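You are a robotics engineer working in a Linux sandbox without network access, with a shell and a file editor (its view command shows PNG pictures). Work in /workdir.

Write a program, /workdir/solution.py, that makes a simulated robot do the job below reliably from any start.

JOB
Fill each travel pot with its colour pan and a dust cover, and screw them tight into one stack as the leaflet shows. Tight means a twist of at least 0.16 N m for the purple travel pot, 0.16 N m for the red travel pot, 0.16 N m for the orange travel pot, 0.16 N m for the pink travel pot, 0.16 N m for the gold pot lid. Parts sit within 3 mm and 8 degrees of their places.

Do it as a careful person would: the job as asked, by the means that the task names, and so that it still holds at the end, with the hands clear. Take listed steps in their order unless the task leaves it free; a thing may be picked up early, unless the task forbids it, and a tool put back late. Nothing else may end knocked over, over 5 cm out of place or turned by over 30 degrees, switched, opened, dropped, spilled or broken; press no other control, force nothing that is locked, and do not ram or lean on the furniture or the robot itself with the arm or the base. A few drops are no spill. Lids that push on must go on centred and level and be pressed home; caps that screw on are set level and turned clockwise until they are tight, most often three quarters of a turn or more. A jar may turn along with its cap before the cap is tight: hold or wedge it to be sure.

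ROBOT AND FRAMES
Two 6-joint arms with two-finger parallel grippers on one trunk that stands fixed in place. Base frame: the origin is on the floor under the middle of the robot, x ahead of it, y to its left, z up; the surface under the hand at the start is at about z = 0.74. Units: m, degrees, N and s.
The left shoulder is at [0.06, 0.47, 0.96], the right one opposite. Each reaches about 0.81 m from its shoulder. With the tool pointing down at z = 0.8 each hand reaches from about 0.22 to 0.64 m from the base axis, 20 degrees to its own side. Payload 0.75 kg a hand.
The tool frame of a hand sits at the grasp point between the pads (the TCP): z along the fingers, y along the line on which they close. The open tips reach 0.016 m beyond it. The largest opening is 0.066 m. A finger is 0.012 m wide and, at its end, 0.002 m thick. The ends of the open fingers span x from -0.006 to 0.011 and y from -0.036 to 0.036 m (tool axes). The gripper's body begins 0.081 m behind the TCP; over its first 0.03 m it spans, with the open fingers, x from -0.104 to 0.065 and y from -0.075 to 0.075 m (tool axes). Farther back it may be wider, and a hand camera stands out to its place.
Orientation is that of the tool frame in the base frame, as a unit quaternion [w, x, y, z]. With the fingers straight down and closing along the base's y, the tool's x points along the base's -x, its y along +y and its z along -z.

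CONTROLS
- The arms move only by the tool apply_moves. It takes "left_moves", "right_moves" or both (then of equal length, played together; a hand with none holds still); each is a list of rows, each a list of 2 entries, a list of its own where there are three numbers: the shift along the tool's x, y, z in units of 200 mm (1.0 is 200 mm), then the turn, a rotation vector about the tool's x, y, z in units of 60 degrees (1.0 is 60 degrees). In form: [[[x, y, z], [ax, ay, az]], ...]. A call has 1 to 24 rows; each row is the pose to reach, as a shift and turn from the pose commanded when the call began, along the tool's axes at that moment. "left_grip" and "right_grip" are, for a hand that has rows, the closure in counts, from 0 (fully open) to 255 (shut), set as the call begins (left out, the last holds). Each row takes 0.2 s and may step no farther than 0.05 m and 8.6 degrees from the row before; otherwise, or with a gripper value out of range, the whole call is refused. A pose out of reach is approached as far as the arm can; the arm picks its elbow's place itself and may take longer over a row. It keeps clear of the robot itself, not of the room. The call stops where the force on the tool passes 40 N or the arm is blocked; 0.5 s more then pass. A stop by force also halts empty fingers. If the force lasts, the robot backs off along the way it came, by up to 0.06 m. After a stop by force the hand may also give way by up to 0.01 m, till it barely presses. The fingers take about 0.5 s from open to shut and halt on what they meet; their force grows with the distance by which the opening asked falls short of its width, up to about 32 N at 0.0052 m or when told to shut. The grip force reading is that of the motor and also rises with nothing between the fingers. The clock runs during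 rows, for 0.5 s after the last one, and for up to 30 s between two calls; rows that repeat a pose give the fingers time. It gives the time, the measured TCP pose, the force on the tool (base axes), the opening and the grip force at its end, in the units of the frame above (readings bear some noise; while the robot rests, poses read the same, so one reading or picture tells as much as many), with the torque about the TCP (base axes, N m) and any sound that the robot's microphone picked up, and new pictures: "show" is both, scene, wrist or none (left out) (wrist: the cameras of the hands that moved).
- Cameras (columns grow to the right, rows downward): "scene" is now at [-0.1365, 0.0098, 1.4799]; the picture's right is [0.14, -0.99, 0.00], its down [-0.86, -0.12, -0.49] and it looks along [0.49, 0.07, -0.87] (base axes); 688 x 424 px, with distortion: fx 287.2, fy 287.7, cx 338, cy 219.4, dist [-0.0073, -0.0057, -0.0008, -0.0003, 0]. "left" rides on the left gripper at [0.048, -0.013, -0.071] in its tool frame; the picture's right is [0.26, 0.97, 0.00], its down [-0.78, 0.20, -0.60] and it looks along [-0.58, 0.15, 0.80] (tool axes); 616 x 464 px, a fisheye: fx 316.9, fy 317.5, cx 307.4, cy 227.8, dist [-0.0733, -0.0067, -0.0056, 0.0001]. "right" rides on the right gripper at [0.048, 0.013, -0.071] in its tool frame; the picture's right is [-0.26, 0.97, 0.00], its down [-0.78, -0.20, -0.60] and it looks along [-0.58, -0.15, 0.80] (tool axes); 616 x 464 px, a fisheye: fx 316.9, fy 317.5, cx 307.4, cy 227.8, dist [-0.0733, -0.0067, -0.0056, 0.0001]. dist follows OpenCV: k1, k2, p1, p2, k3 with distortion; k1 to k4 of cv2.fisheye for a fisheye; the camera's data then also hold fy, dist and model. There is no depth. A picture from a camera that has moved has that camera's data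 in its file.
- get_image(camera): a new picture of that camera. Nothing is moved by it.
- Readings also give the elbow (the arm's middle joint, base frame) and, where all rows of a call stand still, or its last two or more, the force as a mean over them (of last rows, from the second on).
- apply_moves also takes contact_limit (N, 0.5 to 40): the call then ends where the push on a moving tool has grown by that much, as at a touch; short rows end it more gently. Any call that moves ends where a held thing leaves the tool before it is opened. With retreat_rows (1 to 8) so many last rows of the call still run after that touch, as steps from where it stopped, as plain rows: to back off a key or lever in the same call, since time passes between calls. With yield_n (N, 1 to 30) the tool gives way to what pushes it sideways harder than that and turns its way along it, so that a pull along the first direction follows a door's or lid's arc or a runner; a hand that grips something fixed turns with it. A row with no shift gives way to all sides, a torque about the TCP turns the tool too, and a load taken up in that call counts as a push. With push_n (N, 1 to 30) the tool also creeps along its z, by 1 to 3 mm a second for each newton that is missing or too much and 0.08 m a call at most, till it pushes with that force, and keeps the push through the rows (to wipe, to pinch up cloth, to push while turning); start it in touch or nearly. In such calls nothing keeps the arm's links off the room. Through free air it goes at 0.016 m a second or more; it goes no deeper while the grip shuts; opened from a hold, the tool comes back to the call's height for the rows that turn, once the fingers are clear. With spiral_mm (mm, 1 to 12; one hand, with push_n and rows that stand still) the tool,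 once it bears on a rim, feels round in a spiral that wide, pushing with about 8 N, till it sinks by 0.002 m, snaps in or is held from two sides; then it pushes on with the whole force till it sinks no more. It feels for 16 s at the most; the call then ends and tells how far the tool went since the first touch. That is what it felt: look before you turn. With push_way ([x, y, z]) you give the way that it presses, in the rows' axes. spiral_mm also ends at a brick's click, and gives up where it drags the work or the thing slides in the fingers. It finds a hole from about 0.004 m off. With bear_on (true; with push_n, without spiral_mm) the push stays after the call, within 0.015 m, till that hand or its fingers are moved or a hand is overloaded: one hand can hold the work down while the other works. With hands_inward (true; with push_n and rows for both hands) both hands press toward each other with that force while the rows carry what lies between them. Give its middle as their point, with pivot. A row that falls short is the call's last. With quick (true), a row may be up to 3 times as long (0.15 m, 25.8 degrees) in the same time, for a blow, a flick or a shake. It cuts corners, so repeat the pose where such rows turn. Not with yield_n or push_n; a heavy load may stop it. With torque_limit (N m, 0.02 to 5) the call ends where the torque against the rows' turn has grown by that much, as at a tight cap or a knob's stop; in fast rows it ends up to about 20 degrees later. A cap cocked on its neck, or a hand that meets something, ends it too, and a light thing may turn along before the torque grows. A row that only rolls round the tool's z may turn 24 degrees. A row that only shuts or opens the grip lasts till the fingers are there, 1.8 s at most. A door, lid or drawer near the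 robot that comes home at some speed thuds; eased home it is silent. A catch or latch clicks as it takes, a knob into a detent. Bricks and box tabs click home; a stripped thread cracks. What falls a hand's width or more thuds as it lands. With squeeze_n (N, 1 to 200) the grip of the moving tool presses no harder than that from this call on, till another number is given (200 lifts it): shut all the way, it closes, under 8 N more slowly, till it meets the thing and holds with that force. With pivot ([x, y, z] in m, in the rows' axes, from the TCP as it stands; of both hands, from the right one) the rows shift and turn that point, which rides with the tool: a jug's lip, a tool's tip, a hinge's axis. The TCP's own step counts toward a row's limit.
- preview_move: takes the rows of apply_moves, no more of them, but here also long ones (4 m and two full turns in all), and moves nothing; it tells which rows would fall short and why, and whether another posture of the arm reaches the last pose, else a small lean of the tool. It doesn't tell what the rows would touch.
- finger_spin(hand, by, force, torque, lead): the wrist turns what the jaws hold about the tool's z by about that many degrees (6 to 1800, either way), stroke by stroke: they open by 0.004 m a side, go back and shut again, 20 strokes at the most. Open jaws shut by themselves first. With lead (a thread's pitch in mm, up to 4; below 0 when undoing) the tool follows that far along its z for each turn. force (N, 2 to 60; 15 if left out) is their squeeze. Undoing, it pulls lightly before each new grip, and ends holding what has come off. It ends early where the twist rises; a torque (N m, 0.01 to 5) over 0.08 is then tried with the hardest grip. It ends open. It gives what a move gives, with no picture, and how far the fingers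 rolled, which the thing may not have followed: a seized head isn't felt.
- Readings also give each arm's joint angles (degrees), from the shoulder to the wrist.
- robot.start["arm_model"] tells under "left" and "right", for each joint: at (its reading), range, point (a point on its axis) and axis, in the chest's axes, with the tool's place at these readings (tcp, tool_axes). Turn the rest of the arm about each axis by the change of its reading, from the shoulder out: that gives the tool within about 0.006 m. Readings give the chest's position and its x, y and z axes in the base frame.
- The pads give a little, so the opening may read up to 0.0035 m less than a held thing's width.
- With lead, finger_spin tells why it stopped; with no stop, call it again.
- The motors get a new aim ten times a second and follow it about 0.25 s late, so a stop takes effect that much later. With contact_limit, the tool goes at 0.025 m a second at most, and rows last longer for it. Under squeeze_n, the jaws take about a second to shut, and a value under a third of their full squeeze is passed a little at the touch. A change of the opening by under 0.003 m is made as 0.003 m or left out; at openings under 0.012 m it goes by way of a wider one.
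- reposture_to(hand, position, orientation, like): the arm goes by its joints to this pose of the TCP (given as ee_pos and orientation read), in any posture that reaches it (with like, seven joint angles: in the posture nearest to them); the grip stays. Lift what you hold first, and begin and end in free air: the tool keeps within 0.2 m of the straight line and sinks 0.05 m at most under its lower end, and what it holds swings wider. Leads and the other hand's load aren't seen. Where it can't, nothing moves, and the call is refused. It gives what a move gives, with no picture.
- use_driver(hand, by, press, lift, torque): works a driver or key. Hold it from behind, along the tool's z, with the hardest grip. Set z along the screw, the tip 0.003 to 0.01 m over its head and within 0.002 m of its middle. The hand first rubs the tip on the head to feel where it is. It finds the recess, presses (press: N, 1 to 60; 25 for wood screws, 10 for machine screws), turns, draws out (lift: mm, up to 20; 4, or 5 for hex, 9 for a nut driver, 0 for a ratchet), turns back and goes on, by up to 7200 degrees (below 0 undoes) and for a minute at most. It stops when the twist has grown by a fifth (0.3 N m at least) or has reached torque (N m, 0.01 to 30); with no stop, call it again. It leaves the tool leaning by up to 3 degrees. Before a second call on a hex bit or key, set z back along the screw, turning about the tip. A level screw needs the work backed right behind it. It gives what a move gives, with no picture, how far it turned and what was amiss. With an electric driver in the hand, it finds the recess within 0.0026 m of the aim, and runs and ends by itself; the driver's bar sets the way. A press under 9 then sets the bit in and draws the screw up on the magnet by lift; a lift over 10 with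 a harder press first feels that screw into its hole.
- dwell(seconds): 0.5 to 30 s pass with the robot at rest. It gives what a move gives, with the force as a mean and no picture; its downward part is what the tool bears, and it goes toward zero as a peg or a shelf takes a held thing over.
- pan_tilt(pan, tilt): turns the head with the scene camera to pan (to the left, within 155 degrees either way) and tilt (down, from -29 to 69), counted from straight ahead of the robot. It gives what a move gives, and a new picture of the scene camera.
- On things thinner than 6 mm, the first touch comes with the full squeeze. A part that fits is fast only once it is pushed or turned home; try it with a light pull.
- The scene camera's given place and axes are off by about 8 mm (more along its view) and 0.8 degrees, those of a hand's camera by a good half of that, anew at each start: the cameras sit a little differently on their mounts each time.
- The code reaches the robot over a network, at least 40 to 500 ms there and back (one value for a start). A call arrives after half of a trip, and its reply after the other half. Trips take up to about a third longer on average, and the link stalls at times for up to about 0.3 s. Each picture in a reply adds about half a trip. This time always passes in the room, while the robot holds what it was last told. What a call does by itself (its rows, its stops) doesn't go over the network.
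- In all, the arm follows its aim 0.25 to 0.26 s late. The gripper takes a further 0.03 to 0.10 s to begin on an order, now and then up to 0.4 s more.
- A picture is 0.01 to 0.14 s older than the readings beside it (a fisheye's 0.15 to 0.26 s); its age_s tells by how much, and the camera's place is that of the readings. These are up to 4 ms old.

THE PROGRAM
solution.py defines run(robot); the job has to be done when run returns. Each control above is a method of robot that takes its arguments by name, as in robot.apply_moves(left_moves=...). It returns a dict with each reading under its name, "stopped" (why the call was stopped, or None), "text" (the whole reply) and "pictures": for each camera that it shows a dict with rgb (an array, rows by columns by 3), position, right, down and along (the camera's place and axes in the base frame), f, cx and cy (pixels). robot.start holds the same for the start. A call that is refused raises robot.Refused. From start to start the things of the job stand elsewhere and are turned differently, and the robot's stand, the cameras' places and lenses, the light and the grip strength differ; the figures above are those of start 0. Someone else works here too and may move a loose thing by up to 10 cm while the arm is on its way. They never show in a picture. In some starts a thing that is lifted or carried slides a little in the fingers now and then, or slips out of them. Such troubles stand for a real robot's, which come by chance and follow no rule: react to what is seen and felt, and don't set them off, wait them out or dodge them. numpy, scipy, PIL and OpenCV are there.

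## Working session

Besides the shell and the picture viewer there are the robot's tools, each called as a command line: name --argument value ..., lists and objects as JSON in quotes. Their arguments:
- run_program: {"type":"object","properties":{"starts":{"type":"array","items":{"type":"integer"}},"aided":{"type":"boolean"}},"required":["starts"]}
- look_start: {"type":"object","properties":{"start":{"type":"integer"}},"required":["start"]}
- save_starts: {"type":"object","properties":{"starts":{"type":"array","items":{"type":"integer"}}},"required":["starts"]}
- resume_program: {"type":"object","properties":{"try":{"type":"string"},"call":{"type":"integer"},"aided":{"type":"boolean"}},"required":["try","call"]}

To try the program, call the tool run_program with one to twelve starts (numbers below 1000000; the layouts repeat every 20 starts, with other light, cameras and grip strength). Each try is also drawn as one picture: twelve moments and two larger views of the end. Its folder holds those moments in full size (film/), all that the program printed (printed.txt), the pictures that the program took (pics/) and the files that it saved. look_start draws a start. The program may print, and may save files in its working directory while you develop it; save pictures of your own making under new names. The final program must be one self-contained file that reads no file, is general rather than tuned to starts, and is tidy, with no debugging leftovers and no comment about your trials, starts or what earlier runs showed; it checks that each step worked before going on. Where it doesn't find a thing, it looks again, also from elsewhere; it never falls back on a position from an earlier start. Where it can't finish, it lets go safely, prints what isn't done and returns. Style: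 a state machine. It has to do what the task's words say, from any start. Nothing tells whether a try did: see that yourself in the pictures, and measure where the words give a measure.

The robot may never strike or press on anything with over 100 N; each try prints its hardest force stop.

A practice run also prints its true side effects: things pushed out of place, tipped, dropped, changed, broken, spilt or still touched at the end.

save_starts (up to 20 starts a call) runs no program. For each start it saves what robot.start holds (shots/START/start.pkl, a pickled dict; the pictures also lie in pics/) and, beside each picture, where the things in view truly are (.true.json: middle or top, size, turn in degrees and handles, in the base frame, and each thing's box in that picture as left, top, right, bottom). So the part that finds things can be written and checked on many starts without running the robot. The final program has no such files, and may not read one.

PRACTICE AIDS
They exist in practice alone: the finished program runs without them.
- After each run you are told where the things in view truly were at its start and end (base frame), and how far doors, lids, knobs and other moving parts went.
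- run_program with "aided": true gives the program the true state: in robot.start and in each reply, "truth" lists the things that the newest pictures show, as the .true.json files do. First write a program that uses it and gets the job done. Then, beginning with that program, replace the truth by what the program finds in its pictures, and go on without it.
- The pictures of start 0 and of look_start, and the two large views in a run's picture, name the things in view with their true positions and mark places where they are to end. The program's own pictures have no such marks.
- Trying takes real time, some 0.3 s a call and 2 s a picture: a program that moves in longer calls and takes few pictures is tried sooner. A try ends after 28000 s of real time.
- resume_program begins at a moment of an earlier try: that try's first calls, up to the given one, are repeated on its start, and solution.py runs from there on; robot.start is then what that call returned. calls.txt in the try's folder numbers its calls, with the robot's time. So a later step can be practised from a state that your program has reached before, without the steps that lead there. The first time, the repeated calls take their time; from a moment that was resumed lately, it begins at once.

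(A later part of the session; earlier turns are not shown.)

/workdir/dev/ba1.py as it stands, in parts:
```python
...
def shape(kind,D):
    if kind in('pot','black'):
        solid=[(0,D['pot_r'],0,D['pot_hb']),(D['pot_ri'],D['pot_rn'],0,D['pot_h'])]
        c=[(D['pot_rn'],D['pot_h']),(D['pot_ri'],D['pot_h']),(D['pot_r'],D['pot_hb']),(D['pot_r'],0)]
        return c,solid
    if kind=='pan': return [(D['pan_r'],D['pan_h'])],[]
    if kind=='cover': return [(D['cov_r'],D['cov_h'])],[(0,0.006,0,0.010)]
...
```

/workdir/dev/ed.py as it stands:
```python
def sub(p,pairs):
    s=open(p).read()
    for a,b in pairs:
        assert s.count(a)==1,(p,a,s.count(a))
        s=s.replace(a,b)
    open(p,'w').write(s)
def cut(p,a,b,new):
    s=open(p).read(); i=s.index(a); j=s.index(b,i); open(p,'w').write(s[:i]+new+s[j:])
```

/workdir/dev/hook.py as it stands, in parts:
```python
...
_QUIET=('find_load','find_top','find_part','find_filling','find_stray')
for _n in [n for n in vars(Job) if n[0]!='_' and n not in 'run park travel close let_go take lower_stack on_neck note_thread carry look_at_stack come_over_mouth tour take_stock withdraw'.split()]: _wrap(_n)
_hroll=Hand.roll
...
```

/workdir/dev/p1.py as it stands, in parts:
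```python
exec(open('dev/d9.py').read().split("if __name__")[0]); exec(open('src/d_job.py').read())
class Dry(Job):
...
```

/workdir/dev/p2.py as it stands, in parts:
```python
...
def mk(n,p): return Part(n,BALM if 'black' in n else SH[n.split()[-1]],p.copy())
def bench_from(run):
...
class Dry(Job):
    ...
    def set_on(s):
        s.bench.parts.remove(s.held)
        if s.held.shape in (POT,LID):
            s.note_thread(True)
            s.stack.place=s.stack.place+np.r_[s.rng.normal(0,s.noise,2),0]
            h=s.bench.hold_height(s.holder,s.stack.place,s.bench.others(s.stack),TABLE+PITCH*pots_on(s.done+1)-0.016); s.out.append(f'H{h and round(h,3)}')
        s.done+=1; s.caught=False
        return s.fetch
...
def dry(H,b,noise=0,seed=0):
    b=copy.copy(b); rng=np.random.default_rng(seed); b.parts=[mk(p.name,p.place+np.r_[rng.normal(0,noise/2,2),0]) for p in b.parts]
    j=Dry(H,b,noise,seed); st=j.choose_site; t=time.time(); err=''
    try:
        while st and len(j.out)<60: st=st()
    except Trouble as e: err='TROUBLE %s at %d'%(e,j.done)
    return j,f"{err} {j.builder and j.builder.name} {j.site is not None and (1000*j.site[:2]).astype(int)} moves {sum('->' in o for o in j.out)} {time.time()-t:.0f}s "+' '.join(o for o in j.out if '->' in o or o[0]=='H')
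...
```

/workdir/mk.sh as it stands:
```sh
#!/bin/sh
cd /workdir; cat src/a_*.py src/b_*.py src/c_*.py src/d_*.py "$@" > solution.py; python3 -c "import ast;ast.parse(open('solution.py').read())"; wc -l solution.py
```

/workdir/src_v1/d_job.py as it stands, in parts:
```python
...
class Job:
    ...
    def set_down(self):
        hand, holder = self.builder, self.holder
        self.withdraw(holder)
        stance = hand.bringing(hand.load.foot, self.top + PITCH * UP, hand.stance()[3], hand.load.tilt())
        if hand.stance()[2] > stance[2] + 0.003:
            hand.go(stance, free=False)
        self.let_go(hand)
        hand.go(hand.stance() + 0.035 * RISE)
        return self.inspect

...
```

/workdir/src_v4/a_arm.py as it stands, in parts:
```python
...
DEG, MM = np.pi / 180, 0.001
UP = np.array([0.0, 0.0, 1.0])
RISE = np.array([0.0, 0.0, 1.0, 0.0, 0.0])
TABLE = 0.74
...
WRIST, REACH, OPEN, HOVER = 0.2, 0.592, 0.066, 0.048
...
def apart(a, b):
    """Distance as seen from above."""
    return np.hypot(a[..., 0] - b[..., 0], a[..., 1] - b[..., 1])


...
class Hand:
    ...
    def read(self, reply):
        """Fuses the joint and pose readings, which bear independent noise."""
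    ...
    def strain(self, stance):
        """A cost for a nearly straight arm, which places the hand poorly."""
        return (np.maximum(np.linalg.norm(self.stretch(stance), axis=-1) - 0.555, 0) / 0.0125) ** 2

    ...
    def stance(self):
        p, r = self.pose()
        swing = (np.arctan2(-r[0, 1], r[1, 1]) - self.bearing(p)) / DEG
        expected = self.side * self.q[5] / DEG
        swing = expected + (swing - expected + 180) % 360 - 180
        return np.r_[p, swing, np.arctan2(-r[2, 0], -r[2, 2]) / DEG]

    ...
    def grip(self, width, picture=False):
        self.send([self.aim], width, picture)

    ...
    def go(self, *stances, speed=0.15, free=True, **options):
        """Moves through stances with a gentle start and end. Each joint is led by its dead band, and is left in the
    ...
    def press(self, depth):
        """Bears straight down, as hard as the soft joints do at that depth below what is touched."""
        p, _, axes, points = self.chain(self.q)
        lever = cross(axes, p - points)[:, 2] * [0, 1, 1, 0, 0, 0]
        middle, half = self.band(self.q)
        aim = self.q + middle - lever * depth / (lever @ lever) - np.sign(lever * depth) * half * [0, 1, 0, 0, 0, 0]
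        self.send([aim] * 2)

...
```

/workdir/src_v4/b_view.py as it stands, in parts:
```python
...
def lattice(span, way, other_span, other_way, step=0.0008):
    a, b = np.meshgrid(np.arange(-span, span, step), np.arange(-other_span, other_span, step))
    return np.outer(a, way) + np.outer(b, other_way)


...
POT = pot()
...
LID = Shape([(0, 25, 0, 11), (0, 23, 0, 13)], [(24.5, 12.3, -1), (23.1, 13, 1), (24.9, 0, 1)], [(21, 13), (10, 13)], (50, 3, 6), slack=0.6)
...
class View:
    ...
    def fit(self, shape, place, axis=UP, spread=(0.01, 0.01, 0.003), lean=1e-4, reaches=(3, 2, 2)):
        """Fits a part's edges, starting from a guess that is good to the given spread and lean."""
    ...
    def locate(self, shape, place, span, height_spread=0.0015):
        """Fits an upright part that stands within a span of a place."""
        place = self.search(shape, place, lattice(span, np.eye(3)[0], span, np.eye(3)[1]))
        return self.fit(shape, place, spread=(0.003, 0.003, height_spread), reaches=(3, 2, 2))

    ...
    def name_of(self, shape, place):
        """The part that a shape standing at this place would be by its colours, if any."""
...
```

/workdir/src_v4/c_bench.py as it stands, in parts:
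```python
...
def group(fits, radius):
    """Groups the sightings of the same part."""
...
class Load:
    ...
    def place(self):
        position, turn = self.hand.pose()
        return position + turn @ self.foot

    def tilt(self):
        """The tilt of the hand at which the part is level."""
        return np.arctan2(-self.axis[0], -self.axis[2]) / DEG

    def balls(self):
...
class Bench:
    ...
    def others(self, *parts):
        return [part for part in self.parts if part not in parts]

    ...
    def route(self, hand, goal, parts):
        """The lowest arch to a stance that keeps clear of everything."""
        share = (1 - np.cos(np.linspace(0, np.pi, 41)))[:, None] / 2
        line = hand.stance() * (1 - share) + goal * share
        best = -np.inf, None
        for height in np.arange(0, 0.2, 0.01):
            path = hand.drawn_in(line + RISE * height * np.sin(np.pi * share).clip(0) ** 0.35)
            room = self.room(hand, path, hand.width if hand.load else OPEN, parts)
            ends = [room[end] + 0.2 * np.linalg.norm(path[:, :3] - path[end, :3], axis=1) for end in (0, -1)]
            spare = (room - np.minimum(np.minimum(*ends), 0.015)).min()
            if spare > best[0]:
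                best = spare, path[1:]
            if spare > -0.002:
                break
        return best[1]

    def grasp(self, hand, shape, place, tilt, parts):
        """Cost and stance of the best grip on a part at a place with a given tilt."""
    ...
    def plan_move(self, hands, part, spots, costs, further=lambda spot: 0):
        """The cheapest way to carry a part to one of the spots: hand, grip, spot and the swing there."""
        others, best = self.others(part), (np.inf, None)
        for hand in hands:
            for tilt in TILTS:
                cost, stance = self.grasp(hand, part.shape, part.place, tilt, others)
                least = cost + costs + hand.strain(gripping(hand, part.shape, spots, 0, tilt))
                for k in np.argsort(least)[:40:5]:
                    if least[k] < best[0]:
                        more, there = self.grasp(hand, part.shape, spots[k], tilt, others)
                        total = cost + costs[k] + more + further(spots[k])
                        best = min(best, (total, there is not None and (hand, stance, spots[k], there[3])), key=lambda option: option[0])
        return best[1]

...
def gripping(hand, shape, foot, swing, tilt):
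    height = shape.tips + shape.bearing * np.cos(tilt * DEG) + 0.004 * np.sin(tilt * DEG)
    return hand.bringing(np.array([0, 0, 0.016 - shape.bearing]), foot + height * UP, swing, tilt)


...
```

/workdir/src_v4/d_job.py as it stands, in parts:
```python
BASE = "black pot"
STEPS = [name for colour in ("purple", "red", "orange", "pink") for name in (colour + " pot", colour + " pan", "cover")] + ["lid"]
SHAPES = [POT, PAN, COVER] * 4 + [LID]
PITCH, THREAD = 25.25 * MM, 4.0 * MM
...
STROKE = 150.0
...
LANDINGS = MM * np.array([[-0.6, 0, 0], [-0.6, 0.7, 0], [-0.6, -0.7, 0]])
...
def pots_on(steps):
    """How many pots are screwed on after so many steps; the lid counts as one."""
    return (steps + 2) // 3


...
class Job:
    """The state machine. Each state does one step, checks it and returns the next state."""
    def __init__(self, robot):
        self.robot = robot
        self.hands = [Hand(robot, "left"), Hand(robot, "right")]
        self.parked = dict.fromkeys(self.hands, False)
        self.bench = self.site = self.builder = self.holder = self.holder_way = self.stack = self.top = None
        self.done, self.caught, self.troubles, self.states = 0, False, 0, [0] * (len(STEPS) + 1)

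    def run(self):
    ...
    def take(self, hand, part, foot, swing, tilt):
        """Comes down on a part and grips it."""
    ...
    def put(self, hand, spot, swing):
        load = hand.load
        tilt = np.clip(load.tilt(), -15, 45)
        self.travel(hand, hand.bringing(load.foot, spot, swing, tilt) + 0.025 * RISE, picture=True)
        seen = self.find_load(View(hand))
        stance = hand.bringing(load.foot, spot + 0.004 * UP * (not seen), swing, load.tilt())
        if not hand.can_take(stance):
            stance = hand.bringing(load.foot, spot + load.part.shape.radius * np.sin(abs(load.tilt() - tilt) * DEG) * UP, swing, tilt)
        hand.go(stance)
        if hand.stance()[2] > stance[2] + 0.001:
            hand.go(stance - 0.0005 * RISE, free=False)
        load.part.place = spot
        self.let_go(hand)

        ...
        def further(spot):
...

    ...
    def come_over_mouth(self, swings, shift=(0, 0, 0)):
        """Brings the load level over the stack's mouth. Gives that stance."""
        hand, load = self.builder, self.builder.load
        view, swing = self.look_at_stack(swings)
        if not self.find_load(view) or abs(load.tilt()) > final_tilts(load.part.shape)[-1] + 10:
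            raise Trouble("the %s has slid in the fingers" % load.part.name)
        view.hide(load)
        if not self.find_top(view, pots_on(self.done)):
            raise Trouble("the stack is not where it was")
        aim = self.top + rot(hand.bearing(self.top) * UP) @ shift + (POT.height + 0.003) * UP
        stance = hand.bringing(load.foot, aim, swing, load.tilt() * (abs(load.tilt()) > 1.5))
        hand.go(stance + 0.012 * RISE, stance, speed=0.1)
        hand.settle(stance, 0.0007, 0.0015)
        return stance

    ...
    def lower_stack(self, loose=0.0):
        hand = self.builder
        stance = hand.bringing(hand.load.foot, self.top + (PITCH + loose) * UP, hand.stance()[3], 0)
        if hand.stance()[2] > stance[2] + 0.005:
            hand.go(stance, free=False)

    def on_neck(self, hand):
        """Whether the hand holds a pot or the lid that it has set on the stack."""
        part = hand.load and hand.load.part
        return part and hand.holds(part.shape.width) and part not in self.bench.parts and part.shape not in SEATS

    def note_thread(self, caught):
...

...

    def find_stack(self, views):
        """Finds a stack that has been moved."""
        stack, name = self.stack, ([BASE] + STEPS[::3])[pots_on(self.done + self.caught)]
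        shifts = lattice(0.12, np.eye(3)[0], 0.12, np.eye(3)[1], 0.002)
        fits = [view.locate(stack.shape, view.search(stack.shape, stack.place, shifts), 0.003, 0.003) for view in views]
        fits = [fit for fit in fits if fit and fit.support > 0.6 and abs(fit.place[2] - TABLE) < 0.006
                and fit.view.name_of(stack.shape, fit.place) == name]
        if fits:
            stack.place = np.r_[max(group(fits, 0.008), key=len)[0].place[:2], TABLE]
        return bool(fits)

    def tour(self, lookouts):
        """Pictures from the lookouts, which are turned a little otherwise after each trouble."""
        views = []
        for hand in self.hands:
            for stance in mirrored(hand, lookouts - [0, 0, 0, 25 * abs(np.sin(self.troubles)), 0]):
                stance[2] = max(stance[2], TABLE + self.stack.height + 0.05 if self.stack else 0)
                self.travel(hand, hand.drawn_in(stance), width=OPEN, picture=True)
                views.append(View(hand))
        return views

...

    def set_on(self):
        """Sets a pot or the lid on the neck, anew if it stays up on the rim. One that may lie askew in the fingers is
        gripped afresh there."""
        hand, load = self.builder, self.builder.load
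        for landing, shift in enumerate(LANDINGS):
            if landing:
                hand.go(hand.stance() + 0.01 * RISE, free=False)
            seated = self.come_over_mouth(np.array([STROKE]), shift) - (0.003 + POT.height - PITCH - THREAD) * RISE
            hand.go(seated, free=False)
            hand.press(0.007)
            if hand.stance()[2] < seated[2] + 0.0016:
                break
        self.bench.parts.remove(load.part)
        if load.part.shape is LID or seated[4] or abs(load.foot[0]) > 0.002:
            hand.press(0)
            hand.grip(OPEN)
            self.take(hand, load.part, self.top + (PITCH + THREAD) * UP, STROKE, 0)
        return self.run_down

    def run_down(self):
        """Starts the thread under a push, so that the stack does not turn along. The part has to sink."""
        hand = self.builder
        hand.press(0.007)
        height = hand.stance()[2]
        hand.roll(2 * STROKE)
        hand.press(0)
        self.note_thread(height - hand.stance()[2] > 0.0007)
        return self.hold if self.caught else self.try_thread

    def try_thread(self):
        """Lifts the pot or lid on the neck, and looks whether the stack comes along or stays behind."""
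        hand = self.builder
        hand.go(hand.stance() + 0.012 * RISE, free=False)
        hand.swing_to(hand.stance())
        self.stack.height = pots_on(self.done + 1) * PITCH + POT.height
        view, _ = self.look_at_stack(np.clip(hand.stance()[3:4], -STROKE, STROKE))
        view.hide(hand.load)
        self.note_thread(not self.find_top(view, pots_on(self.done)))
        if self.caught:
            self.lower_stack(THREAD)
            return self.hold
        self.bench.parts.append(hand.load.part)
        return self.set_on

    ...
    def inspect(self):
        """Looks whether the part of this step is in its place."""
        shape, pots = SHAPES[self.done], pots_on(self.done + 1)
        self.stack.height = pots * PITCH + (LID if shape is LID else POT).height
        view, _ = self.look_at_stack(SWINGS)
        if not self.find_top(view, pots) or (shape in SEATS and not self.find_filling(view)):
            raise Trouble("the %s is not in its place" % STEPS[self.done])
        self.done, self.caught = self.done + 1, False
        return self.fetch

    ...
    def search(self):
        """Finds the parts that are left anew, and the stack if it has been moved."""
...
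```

```bash
cd /workdir && cat > dev/e26.py <<'EOF'
exec(open('dev/ed.py').read())
cut('src/c_bench.py','''                least = cost + costs + hand.strain''','''        return best[1]

    def rest_for''','''                least, options = cost + costs + hand.strain(gripping(hand, part.shape, spots, 0, tilt)), 0
                for k in np.argsort(least)[::5]:
                    if least[k] >= best[0] or options == 8:
                        break
                    more, there = self.grasp(hand, part.shape, spots[k], tilt, others)
                    if more < np.inf:
                        total, options = cost + costs[k] + more + further(spots[k]), options + 1
                        if total < best[0]:
                            best = total, (hand, stance, spots[k], there[3])
''')
sub('src/c_bench.py',[('''        """The tilt of the hand at which the part is level."""
        return np.arctan2(-self.axis[0], -self.axis[2]) / DEG
''','''        """The tilt of the hand at which the part is level; one too slight to be told by a picture is none."""
        tilt = np.arctan2(-self.axis[0], -self.axis[2]) / DEG
        return tilt * (abs(tilt) > 1.5)
''')])
sub('src/d_job.py',[
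("load.tilt() * (abs(load.tilt()) > 1.5))","load.tilt())"),
("hand.stance()[3], 0)\n        if hand.stance()[2] > stance[2] + 0.005:","hand.stance()[3], hand.load.tilt())\n        if hand.stance()[2] > stance[2] + 0.005:"),
("self.done, self.caught, self.troubles, self.states = 0, False, 0, [0] * (len(STEPS) + 1)","self.done, self.caught, self.troubles, self.states = 0, False, 0, [0] * (len(STEPS) + 1)\n        self.landings = 0"),
("""    def on_neck(self, hand):""",'''    def straighten(self):
        """Grips the pot or lid on the neck afresh, if it may lie askew in the fingers."""
        hand, load = self.builder, self.builder.load
        if load.part.shape is LID or load.tilt() or abs(load.foot[0]) > 0.002:
            hand.press(0)
            hand.grip(OPEN)
            self.take(hand, load.part, self.top + (PITCH + THREAD) * UP, hand.stance()[3], 0)

    def on_neck(self, hand):'''),
("""            self.lower_stack(THREAD)
            return self.hold
""","""            self.lower_stack(THREAD)
            self.straighten()
            return self.hold
"""),
("self.done, self.caught = self.done + 1, False","self.done, self.caught, self.landings = self.done + 1, False, 0"),
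])
cut('src/d_job.py','    def set_on(self):','    def run_down(self):','''    def set_on(self):
        """Sets a pot or the lid on the neck and presses it down. It must not stay up on the rim."""
        hand, shift = self.builder, LANDINGS[self.landings % len(LANDINGS)]
        seated = self.come_over_mouth(np.array([STROKE]), shift) - (0.003 + POT.height - PITCH - THREAD) * RISE
        self.bench.parts.remove(hand.load.part)
        self.landings += 1
        hand.go(seated, free=False)
        hand.press(0.007)
        if hand.stance()[2] > seated[2] + 0.0016:
            return self.try_thread
        self.straighten()
        return self.run_down

''')
cut('src/d_job.py','    def find_stack(self, views):','    def tour(self','''    def find_stack(self, views):
        """Finds a stack that has been moved, with or without the pot of this step."""
        stack, shifts = self.stack, lattice(0.12, np.eye(3)[0], 0.12, np.eye(3)[1], 0.002)
        for caught in (True, False) if SHAPES[self.done] is POT else (False,):
            self.note_thread(caught)
            name = ([BASE] + STEPS[::3])[pots_on(self.done + caught)]
            fits = [view.locate(stack.shape, view.search(stack.shape, stack.place, shifts), 0.003, 0.003) for view in views]
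            fits = [fit for fit in fits if fit and fit.support > 0.6 and abs(fit.place[2] - TABLE) < 0.006
                    and fit.view.name_of(stack.shape, fit.place) == name]
            if fits:
                stack.place = np.r_[max(group(fits, 0.008), key=len)[0].place[:2], TABLE]
                return True
        return False

''')
EOF
python3 dev/e26.py && python3 dev/p2.py 025_start3/ 3
```

```text
 right [450 -89] moves 4 3s r:black pot@0/0->[450 -89] H0.84 r:red pot@0/39->[ 560 -269] H0.84 l:orange pot@0/21->[330 -99] H0.84 H0.825 l:lid@0/27->[350   0] H0.85
 right [450 -89] moves 4 3s r:black pot@0/0->[450 -89] H0.84 r:red pot@0/39->[ 550 -259] H0.84 l:orange pot@0/21->[330 -99] H0.84 H0.825 l:lid@0/27->[350   0] H0.85
 right [459 -99] moves 4 3s r:black pot@0/0->[459 -99] H0.84 r:red pot@10/45->[ 540 -279] H0.84 l:orange pot@0/21->[330 -99] H0.835 H0.825 l:lid@0/27->[380 -19] H0.85
```

```bash
cd /workdir && cat > dev/p3.py <<'EOF'
exec(open('dev/p2.py').read().split("if __name__=='__main__' and len(sys.argv)>1")[0])
runs=sorted(r+'/' for r in os.listdir('runs') if r[:3] in('023','024'))
a,n=int(sys.argv[1]),int(sys.argv[2])
for r in runs[a::2]:
    H,b,D=bench_from(r)
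    for seed in range(n):
        j,s=dry(H,b,0.003*(seed>0),seed); print(r,s[:230],flush=True)
EOF
(python3 dev/p3.py 0 4 > /tmp/p3a.txt 2>&1 & python3 dev/p3.py 1 4 > /tmp/p3b.txt 2>&1; wait); cat /tmp/p3a.txt /tmp/p3b.txt | grep -c .; cat /tmp/p3a.txt /tmp/p3b.txt | grep -E "TROUBLE|Hinf|Error"; cat /tmp/p3a.txt /tmp/p3b.txt | awk '{print $1,$2,$3,$4,$5,$6,$7,$8}' | column -t | awk 'NR%4==1'
```

```text
80bash: column: command not found
```

```bash
cd /workdir && cat /tmp/p3a.txt /tmp/p3b.txt | cut -c1-200 | awk 'NR%4==1'; cat /tmp/p3a.txt /tmp/p3b.txt | grep -o "moves [0-9]*" | sort | uniq -c
```

```text
023_start10/  right [410 -49] moves 7 3s r:cover@0/0->[320  20] r:black pot@0/21->[410 -49] r:purple pot@0/33->[ 400 -309] H0.825 r:purple pan@0/45->[ 550 -239] l:red pot@0/8->[310 -59] H0.825 r:red p
023_start12/  left [339 180] moves 5 2s l:cover@0/0->[480 170] l:black pot@0/45->[339 180] H0.825 r:purple pan@0/33->[370  10] H0.825 H0.825 r:cover@0/8->[370  20] H0.825 r:cover@0/27->[390  30] H0.85
023_start14/  right [ 350 -159] moves 7 2s r:black pot@0/15->[ 350 -159] H0.82 l:red pot@-20/33->[350 -29] H0.82 l:orange pot@0/0->[350   0] H0.82 l:cover@0/15->[380  20] l:pink pot@0/0->[350   0] H0.
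023_start6/  left [370  60] moves 7 4s l:black pot@0/0->[370  60] H0.82 r:purple pan@0/0->[290 -29] H0.82 H0.82 l:orange pan@0/33->[500 130] r:cover@0/0->[300 -59] H0.825 r:pink pan@0/0->[290 -19] r:c
024_start0/  right [ 450 -129] moves 8 2s r:cover@0/0->[ 540 -189] r:black pot@0/15->[ 450 -129] l:purple pot@0/0->[280  20] H0.825 l:red pot@0/0->[280  40] H0.825 l:red pan@0/21->[300  30] l:orange p
024_start16/  left [370  50] moves 11 4s l:pink pot@0/0->[480 170] l:black pot@0/0->[370  50] l:purple pot@0/8->[560 230] H0.825 r:purple pan@0/33->[480  40] H0.825 r:orange pot@20/45->[339 180] H0.82
024_start18/  left [350 100] moves 4 3s l:purple pan@0/0->[339   0] l:black pot@0/15->[350 100] H0.825 H0.82 l:red pan@0/27->[490 130] H0.82 H0.825 r:cover@0/27->[360   0] H0.85
024_start2/  left [330 200] moves 10 3s l:pink pot@0/0->[350  10] r:black pot@-40/27->[370 100] l:black pot@10/0->[330 200] l:purple pot@0/21->[370 100] H0.825 H0.825 r:cover@0/21->[440  30] l:orange 
024_start4/  right [370 -49] moves 8 4s r:cover@0/0->[ 440 -229] r:black pot@0/0->[370 -49] r:purple pot@0/45->[ 459 -149] H0.825 r:red pot@0/39->[ 540 -219] H0.825 r:orange pot@0/45->[470 -99] H0.82 
024_start7/  right [420 -79] moves 8 2s r:cover@0/0->[ 320 -219] r:black pot@0/8->[420 -79] l:purple pot@0/0->[310  10] H0.825 l:red pot@0/8->[310 -39] H0.825 l:orange pot@0/33->[320 -79] H0.825 l:pin
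023_start11/  right [ 339 -189] moves 8 2s r:black pot@0/39->[ 520 -159] r:black pot@0/0->[ 339 -189] H0.825 l:red pot@0/0->[350   0] H0.825 l:red pan@0/15->[390 -29] r:orange pot@0/15->[440 -69] H0.8
023_start13/  right [380 -59] moves 7 5s r:pink pot@0/0->[310  20] r:black pot@0/0->[380 -59] r:purple pot@0/33->[ 530 -179] H0.845 r:red pot@10/45->[ 470 -109] H0.845 r:orange pot@0/45->[ 480 -109] H
023_start15/  right [ 339 -159] moves 8 2s r:cover@0/0->[ 480 -279] r:black pot@0/8->[ 339 -159] l:purple pot@10/0->[360   0] H0.83 r:purple pan@0/27->[470 -89] l:red pot@0/0->[290  40] H0.83 l:orange
023_start8/  right [ 380 -149] moves 6 1s r:purple pan@0/0->[ 480 -189] r:black pot@0/0->[ 380 -149] H0.825 l:red pot@0/21->[400 -39] H0.825 l:orange pot@0/0->[360   0] H0.825 r:pink pot@0/33->[ 520 -
024_start1/  right [ 339 -139] moves 6 2s r:black pot@0/0->[ 339 -139] H0.82 l:purple pan@0/39->[420 -19] H0.82 r:orange pot@0/27->[ 560 -229] H0.82 r:cover@0/33->[ 510 -149] l:pink pot@0/0->[350   0]
024_start17/  right [370 -29] moves 7 4s r:black pot@0/8->[370 -29] r:purple pot@0/21->[ 540 -199] H0.84 r:red pot@0/21->[ 410 -209] H0.82 l:orange pot@0/0->[330  70] r:orange pot@10/15->[ 380 -199] H
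024_start19/  right [370 -29] moves 8 4s r:black pot@0/0->[370 -29] l:purple pot@10/39->[459 -79] H0.825 r:red pot@0/39->[ 550 -219] H0.82 l:orange pot@-30/39->[ 330 -149] H0.82 l:pink pot@-20/39->[ 3
024_start3/  right [450 -89] moves 4 3s r:black pot@0/0->[450 -89] H0.84 r:red pot@0/39->[ 560 -269] H0.84 l:orange pot@0/21->[330 -99] H0.84 H0.825 l:lid@0/27->[350 -19] H0.85
024_start5/  right [450 -89] moves 6 3s l:pink pot@20/39->[ 330 -159] r:black pot@0/15->[450 -89] r:purple pot@0/15->[ 330 -249] H0.825 l:red pot@0/15->[330 -69] H0.825 H0.82 H0.825 r:cover@0/33->[ 54
024_start9/  right [ 380 -169] moves 12 5s r:lid@0/0->[ 480 -209] r:red pan@0/0->[ 400 -279] r:black pot@-10/39->[ 470 -339] r:black pot@0/0->[ 380 -169] l:purple pot@-20/33->[470 -49] r:purple pot@0/
      5 moves 10
      3 moves 11
      3 moves 12
      1 moves 13
      8 moves 4
      3 moves 5
     13 moves 6
     18 moves 7
     26 moves 8
```

```bash
cd /workdir && grep -l "is not where it was" runs/02[2345]*/printed.txt | head -30; grep -h "is not where\|another part\|slid\|no proper\|left the tool\|leaves" runs/02[2345]*/printed.txt | sort | uniq -c | sort -rn | head -30; ls runs/024_start0; cat runs/024_start0/printed.txt | head -30
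```

```text
runs/022_start8/printed.txt
runs/023_start10/printed.txt
runs/023_start11/printed.txt
runs/023_start14/printed.txt
runs/023_start8/printed.txt
runs/024_start16/printed.txt
runs/024_start18/printed.txt
runs/024_start2/printed.txt
runs/024_start3/printed.txt
runs/024_start4/printed.txt
runs/024_start9/printed.txt
runs/025_start16/printed.txt
      9 Trouble after 9 of 13 steps: the pink pot is not where it was
      7 Trouble after 3 of 13 steps: the red pot is not where it was
      7 Trouble after 12 of 13 steps: the lid has slid in the fingers
      5 Trouble after 3 of 13 steps: no proper hold
      5 Trouble after 11 of 13 steps: no proper hold
      3 Trouble after 0 of 13 steps: the black pot is not where it was
      2 Trouble after 12 of 13 steps: the lid is not where it was
      2 Trouble after 0 of 13 steps: the purple pot is not where it was
      1 [(6, 'a part is not where it was')]
      1 [(12, 'the lid has slid in the fingers')]
      1 [(10, 'the pink pan has slid in the fingers')]
      1 Trouble after 9 of 13 steps: the pink pot has slid in the fingers
      1 Trouble after 6 of 13 steps: the orange pot is not where it was
      1 Trouble after 5 of 13 steps: the cover has slid in the fingers
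      1 Trouble after 5 of 13 steps: stopped in row 9 (right hand): the held thing left the tool; the commanded pose is now the measured one
      1 Trouble after 3 of 13 steps: the stack is not where it was
      1 Trouble after 11 of 13 steps: stopped in row 4 (right hand): the held thing left the tool; the commanded pose is now the measured one
      1 Trouble after 10 of 13 steps: the pink pan is not where it was
      1 Trouble after 0 of 13 steps: the pink pot is not where it was
      1 Trouble after 0 of 13 steps: the lid is not where it was
calls.txt
film
film.png
log.pkl
pics
printed.txt
solution.py
trace.txt
Trouble after 3 of 13 steps: the thread has not caught
Trouble after 3 of 13 steps: no proper hold
Trouble after 3 of 13 steps: no proper hold
Trouble after 3 of 13 steps: no proper hold
Trouble after 3 of 13 steps: no proper hold
Trouble after 3 of 13 steps: no proper hold
Trouble after 3 of 13 steps: the stack is not found
Trouble after 3 of 13 steps: the stack is not found
Trouble after 3 of 13 steps: the stack is not found
Trouble after 3 of 13 steps: the stack is not found
Trouble after 3 of 13 steps: the stack is not found
Trouble after 3 of 13 steps: the stack is not found
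Trouble after 3 of 13 steps: too many tries
Not done: red pot, red pan, cover, orange pot, orange pan, cover, pink pot, pink pan, cover, lid
done 3 calls 484 views 151 real 1943
```

```bash
cd /workdir && for r in runs/02[0-5]*/; do if grep -q "is not where it was" $r/printed.txt 2>/dev/null; then echo $r; python3 dev/sum.py $(basename $r)/ "TROUBLE" 2>/dev/null | cut -c1-200 | head -5; fi; done; grep -h TROUBLE runs/02[0-5]*/trace.txt | sort | uniq -c | sort -rn
```

```text
runs/022_start8/
runs/023_start10/
runs/023_start11/
runs/023_start14/
runs/023_start8/
runs/024_start16/
runs/024_start18/
runs/024_start2/
runs/024_start3/
runs/024_start4/
runs/024_start9/
runs/025_start16/
     30 TROUBLE the stack is not found
     23 TROUBLE the pink pan was not found
     10 TROUBLE the pink pot is not where it was
     10 TROUBLE no proper hold
      8 TROUBLE the lid has slid in the fingers
      7 TROUBLE the red pot is not where it was
      7 TROUBLE the red pot is not found
      7 TROUBLE no way to move the red pot
      5 TROUBLE too many tries
      5 TROUBLE the thread has not caught
      4 TROUBLE the pink pan is not in its place
      4 TROUBLE the cover was not found
      3 TROUBLE the lid is not where it was
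      3 TROUBLE the black pot is not where it was
      3 TROUBLE test: let go
      2 TROUBLE the purple pot is not where it was
      2 TROUBLE the pink pot is not found
      2 TROUBLE the lid was not found
      2 TROUBLE the cover is not seated
      1 TROUBLE the stack is not where it was
      1 TROUBLE the purple pot is not in its place
      1 TROUBLE the pink pot has slid in the fingers
      1 TROUBLE the pink pan is not where it was
      1 TROUBLE the pink pan has slid in the fingers
      1 TROUBLE the orange pot is not where it was
      1 TROUBLE the cover is not in its place
      1 TROUBLE the cover is not found
      1 TROUBLE the cover has slid in the fingers
      1 TROUBLE stopped in row 9 (right hand): the held thing left the tool; the commanded pose is now the measured one
      1 TROUBLE stopped in row 4 (right hand): the held thing left the tool; the commanded pose is now the measured one
      1 TROUBLE out of reach
      1 TROUBLE a part is not where it was
```

```bash
cd /workdir && grep -c "" /dev/null; for k in "held thing left" "has slid" "out of reach"; do echo "== $k"; grep -l "TROUBLE.*$k" runs/02*/trace.txt; done; for r in 023_start10 023_start11 023_start14 023_start8 024_start16 024_start18 024_start2 024_start3 024_start4 024_start9; do echo "== $r"; cat runs/$r/printed.txt | uniq -c | cut -c1-150| head -8; done
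```

```text
0
== held thing left
runs/023_start13/trace.txt
runs/023_start15/trace.txt
== has slid
runs/022_start14/trace.txt
runs/022_start6/trace.txt
runs/023_start13/trace.txt
runs/023_start14/trace.txt
runs/023_start6/trace.txt
== out of reach
runs/020_start8/trace.txt
== 023_start10
      1 Trouble after 0 of 13 steps: the black pot is not where it was
      1 Trouble after 10 of 13 steps: the pink pan is not in its place
      3 Trouble after 10 of 13 steps: the pink pan was not found
      1 Trouble after 12 of 13 steps: the lid is not where it was
      1 The stack is filled and tight.
      1 done 13 calls 682 views 158 real 2468
== 023_start11
      1 Trouble after 10 of 13 steps: the pink pan is not where it was
      1 Trouble after 10 of 13 steps: the pink pan is not in its place
      6 Trouble after 10 of 13 steps: the pink pan was not found
      1 Not done: pink pan, cover, lid
      1 done 10 calls 687 views 185 real 2338
== 023_start14
      1 Trouble after 0 of 13 steps: the black pot is not where it was
      1 Trouble after 12 of 13 steps: the lid is not where it was
      1 Trouble after 12 of 13 steps: the lid has slid in the fingers
      2 Trouble after 12 of 13 steps: the lid was not found
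      1 The stack is filled and tight.
      1 done 13 calls 606 views 142 real 2059
== 023_start8
      1 Trouble after 0 of 13 steps: the purple pot is not where it was
      1 Trouble after 10 of 13 steps: the pink pan is not in its place
      7 Trouble after 10 of 13 steps: the pink pan was not found
      1 Not done: pink pan, cover, lid
      1 done 10 calls 690 views 200 real 2459
== 024_start16
      1 Trouble after 6 of 13 steps: the orange pot is not where it was
      1 Trouble after 9 of 13 steps: the thread has not caught
      1 Trouble after 9 of 13 steps: the pink pot is not where it was
      1 Trouble after 9 of 13 steps: the pink pot is not found
      1 Trouble after 9 of 13 steps: the pink pot is not where it was
      1 Trouble after 9 of 13 steps: the pink pot is not found
      7 Trouble after 9 of 13 steps: the pink pot is not where it was
      1 Trouble after 9 of 13 steps: too many tries
== 024_start18
      1 Trouble after 3 of 13 steps: the thread has not caught
      3 Trouble after 3 of 13 steps: the red pot is not found
      1 Trouble after 3 of 13 steps: the red pot is not where it was
      1 Trouble after 3 of 13 steps: the red pot is not found
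      1 Trouble after 3 of 13 steps: the red pot is not where it was
      1 Trouble after 3 of 13 steps: the red pot is not found
      4 Trouble after 3 of 13 steps: the red pot is not where it was
      2 Trouble after 3 of 13 steps: the red pot is not found
== 024_start2
      1 Trouble after 0 of 13 steps: the pink pot is not where it was
      1 The stack is filled and tight.
      1 done 13 calls 492 views 80 real 1800
== 024_start3
      1 Trouble after 0 of 13 steps: the purple pot is not where it was
      1 Trouble after 0 of 13 steps: the thread has not caught
      1 Trouble after 0 of 13 steps: the purple pot is not in its place
     10 Trouble after 0 of 13 steps: the stack is not found
      1 Trouble after 0 of 13 steps: too many tries
      1 Not done: purple pot, purple pan, cover, red pot, red pan, cover, orange pot, orange pan, cover, pink pot, pink pan, cover, lid
      1 done 0 calls 469 views 220 real 2170
== 024_start4
      1 Trouble after 0 of 13 steps: the black pot is not where it was
      1 The stack is filled and tight.
      1 done 13 calls 505 views 78 real 1685
== 024_start9
      1 Trouble after 0 of 13 steps: the lid is not where it was
      1 The stack is filled and tight.
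      1 done 13 calls 522 views 84 real 1738
```

```bash
cd /workdir && cat > dev/p4.py <<'EOF'
exec(open('dev/p2.py').read().split("if __name__=='__main__' and len(sys.argv)>1")[0])
class Moved(Dry):
    def pick(s,hand,part,st):
        s.n+=1
        if s.n==s.at:
            b=s.bench
            for _ in range(200):
                a=s.rng.uniform(0,7); p=part.place+s.rng.uniform(0.03,0.1)*np.array([np.cos(a),np.sin(a),0])
                if apart(b.spots,p).min()<0.012 and all(apart(p,o.place)>o.shape.radius+part.shape.radius+0.012 for o in b.others(part)) and min(apart(p,h.shoulder) for h in s.hands)<0.70: break
            else: p=part.place
            s.out.append(f'MOVED {part.name} {(1000*part.place[:2]).astype(int)}->{(1000*p[:2]).astype(int)}'); part.place=p
            raise KeyError
        super().pick(hand,part,st)
def dry2(H,b,seed):
    b=copy.copy(b); b.parts=[mk(p.name,p.place) for p in b.parts]
    j=Moved(H,b,0.002,seed); j.n=0; j.at=[1,1,2,3][seed%4] if seed%8<4 else j.rng.integers(3,19); st=j.choose_site; t=time.time(); err=''
    while st and len(j.out)<70:
        try: st=st()
        except KeyError: st=j.fetch if j.stack else j.choose_site
        except Trouble as e: err='TROUBLE %s at %d'%(e,j.done); break
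    if len(j.out)>=70: err='LOOP'
    return j,f"{seed} {err} {j.builder and j.builder.name} {j.site is not None and (1000*j.site[:2]).astype(int)} moves {sum('->' in o for o in j.out)} {time.time()-t:.0f}s "+' '.join(o for o in j.out if 'MOVED' in o or 'Hinf' in o)
if __name__=='__main__' and len(sys.argv)>2:
  runs=sorted(r+'/' for r in os.listdir('runs') if r[:3] in('023','024'))
  a,n=int(sys.argv[1]),int(sys.argv[2])
  for i,r in enumerate(runs[a::2]):
    H,b,D=bench_from(r)
    for seed in range(n): print(r,dry2(H,b,seed+16*i)[1][:230],flush=True)
EOF
(python3 dev/p4.py 0 12 > /tmp/p3a.txt 2>&1 & python3 dev/p4.py 1 12 > /tmp/p3b.txt 2>&1; wait); cat /tmp/p3a.txt /tmp/p3b.txt | grep -c .; cat /tmp/p3a.txt /tmp/p3b.txt | grep -E "TROUBLE|Hinf|Error|LOOP"
```

```text
240
024_start19/ 106 TROUBLE no way to move the purple pot at 0 right [370 -29] moves 2 1s MOVED purple pot [587  35]->[614  53]
```

```bash
cd /workdir && cat > dev/inj1.py <<'EOF'


# ---- aim errors put in to exercise the recovery
_L0=LANDINGS.copy(); _seen=set()
def _once(k):
    if k in _seen: return False
    _seen.add(k); return True
_so=Job.set_on
def _set_on(self):
    global LANDINGS
    LANDINGS=_L0.copy()
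    if self.done==0 and self.landings==0: LANDINGS[0]=[0.003,0,0]
    if self.done==3 and self.landings<3: LANDINGS[:]=[[0.0022,0,0],[0,0.0025,0],[0.0015,-0.0015,0]]
    if self.done==6 and self.landings==0: LANDINGS[0]=[-0.003,0,0]
    if self.done==9 and self.landings==0: LANDINGS[0]=[0,-0.0025,0]
    if self.done==12 and self.landings<2: LANDINGS[:2]=[[0.002,0.0015,0],[-0.001,-0.0025,0]]
    return _so(self)
Job.set_on=_set_on
EOF
sed -i "s/'run park travel close let_go take lower_stack/'run park travel close let_go take lower_stack/" dev/hook.py; ./mk.sh dev/hook.py dev/inj1.py
```

```text
1508 solution.py
```

run_program --starts '[16,3,0,18]' --aided true

```text
start 16: the program ran to its end; ended at 1014 s after 516 calls; force stops 0; side effects: none; picture: runs/026_start16/film.png
truly, at the start (base frame, m): black balm pot middle [0.412, 0.241, 0.756], turned -31.0 degrees; purple colour pan middle [0.599, -0.151, 0.745], turned 73.0 degrees; dust cover middle [0.5, 0.109, 0.745], turned -142.0 degrees; red colour pan middle [0.391, 0.153, 0.745], turned 100.0 degrees; dust cover middle [0.333, -0.057, 0.745], turned 48.0 degrees; orange colour pan middle [0.575, 0.053, 0.745], turned 50.0 degrees; dust cover middle [0.495, -0.145, 0.745], turned 94.0 degrees; pink colour pan middle [0.495, -0.073, 0.745], turned 73.0 degrees; dust cover middle [0.355, -0.154, 0.745], turned -135.0 degrees; purple travel pot middle [0.563, 0.184, 0.756], turned -2.0 degrees; red travel pot middle [0.33, 0.242, 0.756], turned 113.0 degrees; orange travel pot middle [0.573, -0.03, 0.756], turned -110.0 degrees; pink travel pot middle [0.393, 0.078, 0.756], turned -174.0 degrees; gold pot lid middle [0.406, -0.04, 0.746], turned 168.0 degrees; toss basket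 middle [0.508, 0.535, 0.768], turned -90.0 degrees; micellar water bottle middle [0.328, -0.32, 0.791], turned -90.0 degrees
truly, at the end (base frame, m): black balm pot middle [0.334, -0.177, 0.756], turned -77.0 degrees; dust cover middle [0.333, -0.178, 0.867], turned 126.0 degrees; purple travel pot middle [0.334, -0.177, 0.781], turned 174.0 degrees; red travel pot middle [0.334, -0.177, 0.806], turned -50.0 degrees; orange travel pot middle [0.334, -0.177, 0.831], turned -113.0 degrees; pink travel pot middle [0.334, -0.177, 0.857], turned 66.0 degrees; gold pot lid middle [0.334, -0.177, 0.872], turned 69.0 degrees; micellar water bottle middle [0.328, -0.32, 0.791], turned -90.0 degrees; white bottle cap middle [0.398, -0.32, 0.749], turned -90.0 degrees; bamboo caddy middle [0.428, -0.475, 0.756], turned -90.0 degrees; cotton pad jar middle [0.478, -0.315, 0.773], turned -90.0 degrees; toss basket middle [0.508, 0.535, 0.768], turned -90.0 degrees; pink lip cream middle [0.463, 0.655, 0.773], turned -98.0 degrees; bamboo jar lid middle [0.568, -0.31, 0.747], turned -90.0 degrees; face brush middle [0.623, -0.41, 0.787], turned -90.0 degrees
The stack is filled and tight.
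done 13 calls 516 views 75 real 1441

start 3: the program ran to its end; ended at 1023 s after 477 calls; force stops 0; side effects: none; picture: runs/026_start3/film.png
truly, at the start (base frame, m): black balm pot middle [0.492, -0.104, 0.756], turned -143.0 degrees; purple colour pan middle [0.606, -0.157, 0.745], turned 73.0 degrees; dust cover middle [0.58, -0.336, 0.745], turned -105.0 degrees; red colour pan middle [0.506, -0.354, 0.745], turned -25.0 degrees; dust cover middle [0.392, -0.396, 0.745], turned 26.0 degrees; orange colour pan middle [0.505, -0.204, 0.745], turned -151.0 degrees; dust cover middle [0.404, 0.02, 0.745], turned 11.0 degrees; pink colour pan middle [0.317, -0.165, 0.745], turned -23.0 degrees; dust cover middle [0.481, -0.286, 0.745], turned 149.0 degrees; purple travel pot middle [0.397, -0.133, 0.756], turned 12.0 degrees; red travel pot middle [0.588, -0.022, 0.756], turned 122.0 degrees; orange travel pot middle [0.376, 0.09, 0.756], turned -80.0 degrees; pink travel pot middle [0.336, -0.019, 0.756], turned -1.0 degrees; gold pot lid middle [0.553, 0.062, 0.746], turned 9.0 degrees; micellar water bottle middle [0.378, -0.47, 0.791], turned -90.0 degrees; white bottle cap middle [0.448, -0.47, 0.749], turned -90.0 degrees
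truly, at the end (base frame, m): black balm pot middle [0.449, -0.072, 0.756], turned -70.0 degrees; purple travel pot middle [0.449, -0.072, 0.781], turned 50.0 degrees; red travel pot middle [0.449, -0.072, 0.806], turned -163.0 degrees; orange travel pot middle [0.449, -0.072, 0.831], turned 19.0 degrees; pink travel pot middle [0.449, -0.072, 0.857], turned 128.0 degrees; gold pot lid middle [0.449, -0.072, 0.872], turned -171.0 degrees; micellar water bottle middle [0.378, -0.47, 0.791], turned -90.0 degrees; white bottle cap middle [0.448, -0.47, 0.749], turned -90.0 degrees; cotton pad jar middle [0.528, -0.465, 0.773], turned -90.0 degrees; pink lip cream middle [0.513, 0.505, 0.773], turned -98.0 degrees; toss basket middle [0.558, 0.385, 0.768], turned -90.0 degrees; purple lip cream middle [0.513, 0.57, 0.773], turned -88.0 degrees; brown lip cream middle [0.588, 0.505, 0.789], turned -83.0 degrees; bamboo caddy middle [0.478, -0.625, 0.756], turned -90.0 degrees; orange lip cream middle [0.588, 0.57, 0.789], turned -93.0 degrees
The stack is filled and tight.
done 13 calls 477 views 62 real 1429

start 0: the program ran to its end; ended at 1040 s after 486 calls; force stops 0; side effects: none; picture: runs/026_start0/film.png
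truly, at the start (base frame, m): black balm pot middle [0.536, -0.113, 0.756], turned 122.0 degrees; purple colour pan middle [0.371, -0.239, 0.745], turned 27.0 degrees; dust cover middle [0.278, -0.207, 0.745], turned 70.0 degrees; red colour pan middle [0.516, 0.042, 0.745], turned 69.0 degrees; dust cover middle [0.503, -0.248, 0.745], turned -5.0 degrees; orange colour pan middle [0.329, -0.125, 0.745], turned -118.0 degrees; dust cover middle [0.435, -0.111, 0.745], turned -30.0 degrees; pink colour pan middle [0.427, 0.035, 0.745], turned -9.0 degrees; dust cover middle [0.403, 0.196, 0.745], turned 149.0 degrees; purple travel pot middle [0.486, 0.112, 0.756], turned -14.0 degrees; red travel pot middle [0.312, 0.094, 0.756], turned -107.0 degrees; orange travel pot middle [0.31, 0.181, 0.756], turned -164.0 degrees; pink travel pot middle [0.586, 0.163, 0.756], turned -74.0 degrees; gold pot lid middle [0.336, -0.047, 0.746], turned -76.0 degrees; micellar water bottle middle [0.328, -0.37, 0.791], turned -90.0 degrees; white bottle cap middle [0.398, -0.37, 0.749], turned -90.0 degrees
truly, at the end (base frame, m): black balm pot middle [0.451, -0.124, 0.756], turned -34.0 degrees; dust cover middle [0.451, -0.123, 0.867], turned 29.0 degrees; purple travel pot middle [0.451, -0.124, 0.781], turned 107.0 degrees; red travel pot middle [0.451, -0.124, 0.806], turned 75.0 degrees; orange travel pot middle [0.451, -0.124, 0.831], turned 11.0 degrees; pink travel pot middle [0.451, -0.124, 0.857], turned 109.0 degrees; gold pot lid middle [0.451, -0.124, 0.872], turned 143.0 degrees; micellar water bottle middle [0.328, -0.37, 0.791], turned -90.0 degrees; white bottle cap middle [0.398, -0.37, 0.749], turned -90.0 degrees; cotton pad jar middle [0.478, -0.365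, 0.773], turned -90.0 degrees; bamboo caddy middle [0.428, -0.525, 0.756], turned -90.0 degrees; toss basket middle [0.508, 0.485, 0.768], turned -90.0 degrees; bamboo jar lid middle [0.568, -0.36, 0.747], turned -90.0 degrees; purple lip cream middle [0.463, 0.67, 0.773], turned -88.0 degrees; face brush middle [0.623, -0.46, 0.787], turned -90.0 degrees
The stack is filled and tight.
done 13 calls 486 views 72 real 1443

start 18: the program ran to its end; ended at 1151 s after 519 calls; force stops 0; side effects: none; picture: runs/026_start18/film.png
truly, at the start (base frame, m): black balm pot middle [0.482, 0.021, 0.756], turned -161.0 degrees; purple colour pan middle [0.372, 0.058, 0.745], turned -132.0 degrees; dust cover middle [0.61, 0.207, 0.745], turned 33.0 degrees; red colour pan middle [0.599, 0.091, 0.745], turned 43.0 degrees; dust cover middle [0.555, -0.042, 0.745], turned -33.0 degrees; orange colour pan middle [0.295, 0.131, 0.745], turned -102.0 degrees; dust cover middle [0.368, -0.076, 0.745], turned -172.0 degrees; pink colour pan middle [0.332, 0.228, 0.745], turned -149.0 degrees; dust cover middle [0.456, 0.114, 0.745], turned 150.0 degrees; purple travel pot middle [0.426, 0.286, 0.756], turned 67.0 degrees; red travel pot middle [0.594, 0.38, 0.756], turned 54.0 degrees; orange travel pot middle [0.424, 0.195, 0.756], turned 41.0 degrees; pink travel pot middle [0.534, 0.2, 0.756], turned -69.0 degrees; gold pot lid middle [0.309, 0.303, 0.746], turned -23.0 degrees; micellar water bottle middle [0.328, -0.17, 0.791], turned -90.0 degrees; white bottle cap middle [0.398, -0.17, 0.749], turned -90.0 degrees
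truly, at the end (base frame, m): black balm pot middle [0.373, 0.068, 0.756], turned -77.0 degrees; purple travel pot middle [0.373, 0.068, 0.781], turned 100.0 degrees; red travel pot middle [0.373, 0.068, 0.806], turned 129.0 degrees; orange travel pot middle [0.373, 0.068, 0.831], turned -141.0 degrees; pink travel pot middle [0.373, 0.068, 0.857], turned 109.0 degrees; gold pot lid middle [0.373, 0.068, 0.872], turned 95.0 degrees; micellar water bottle middle [0.328, -0.17, 0.791], turned -90.0 degrees; bamboo caddy middle [0.428, -0.325, 0.756], turned -90.0 degrees; white bottle cap middle [0.398, -0.17, 0.749], turned -90.0 degrees; cotton pad jar middle [0.478, -0.165, 0.773], turned -90.0 degrees
Trouble after 12 of 13 steps: the lid has slid in the fingers
The stack is filled and tight.
done 13 calls 519 views 80 real 1581
```

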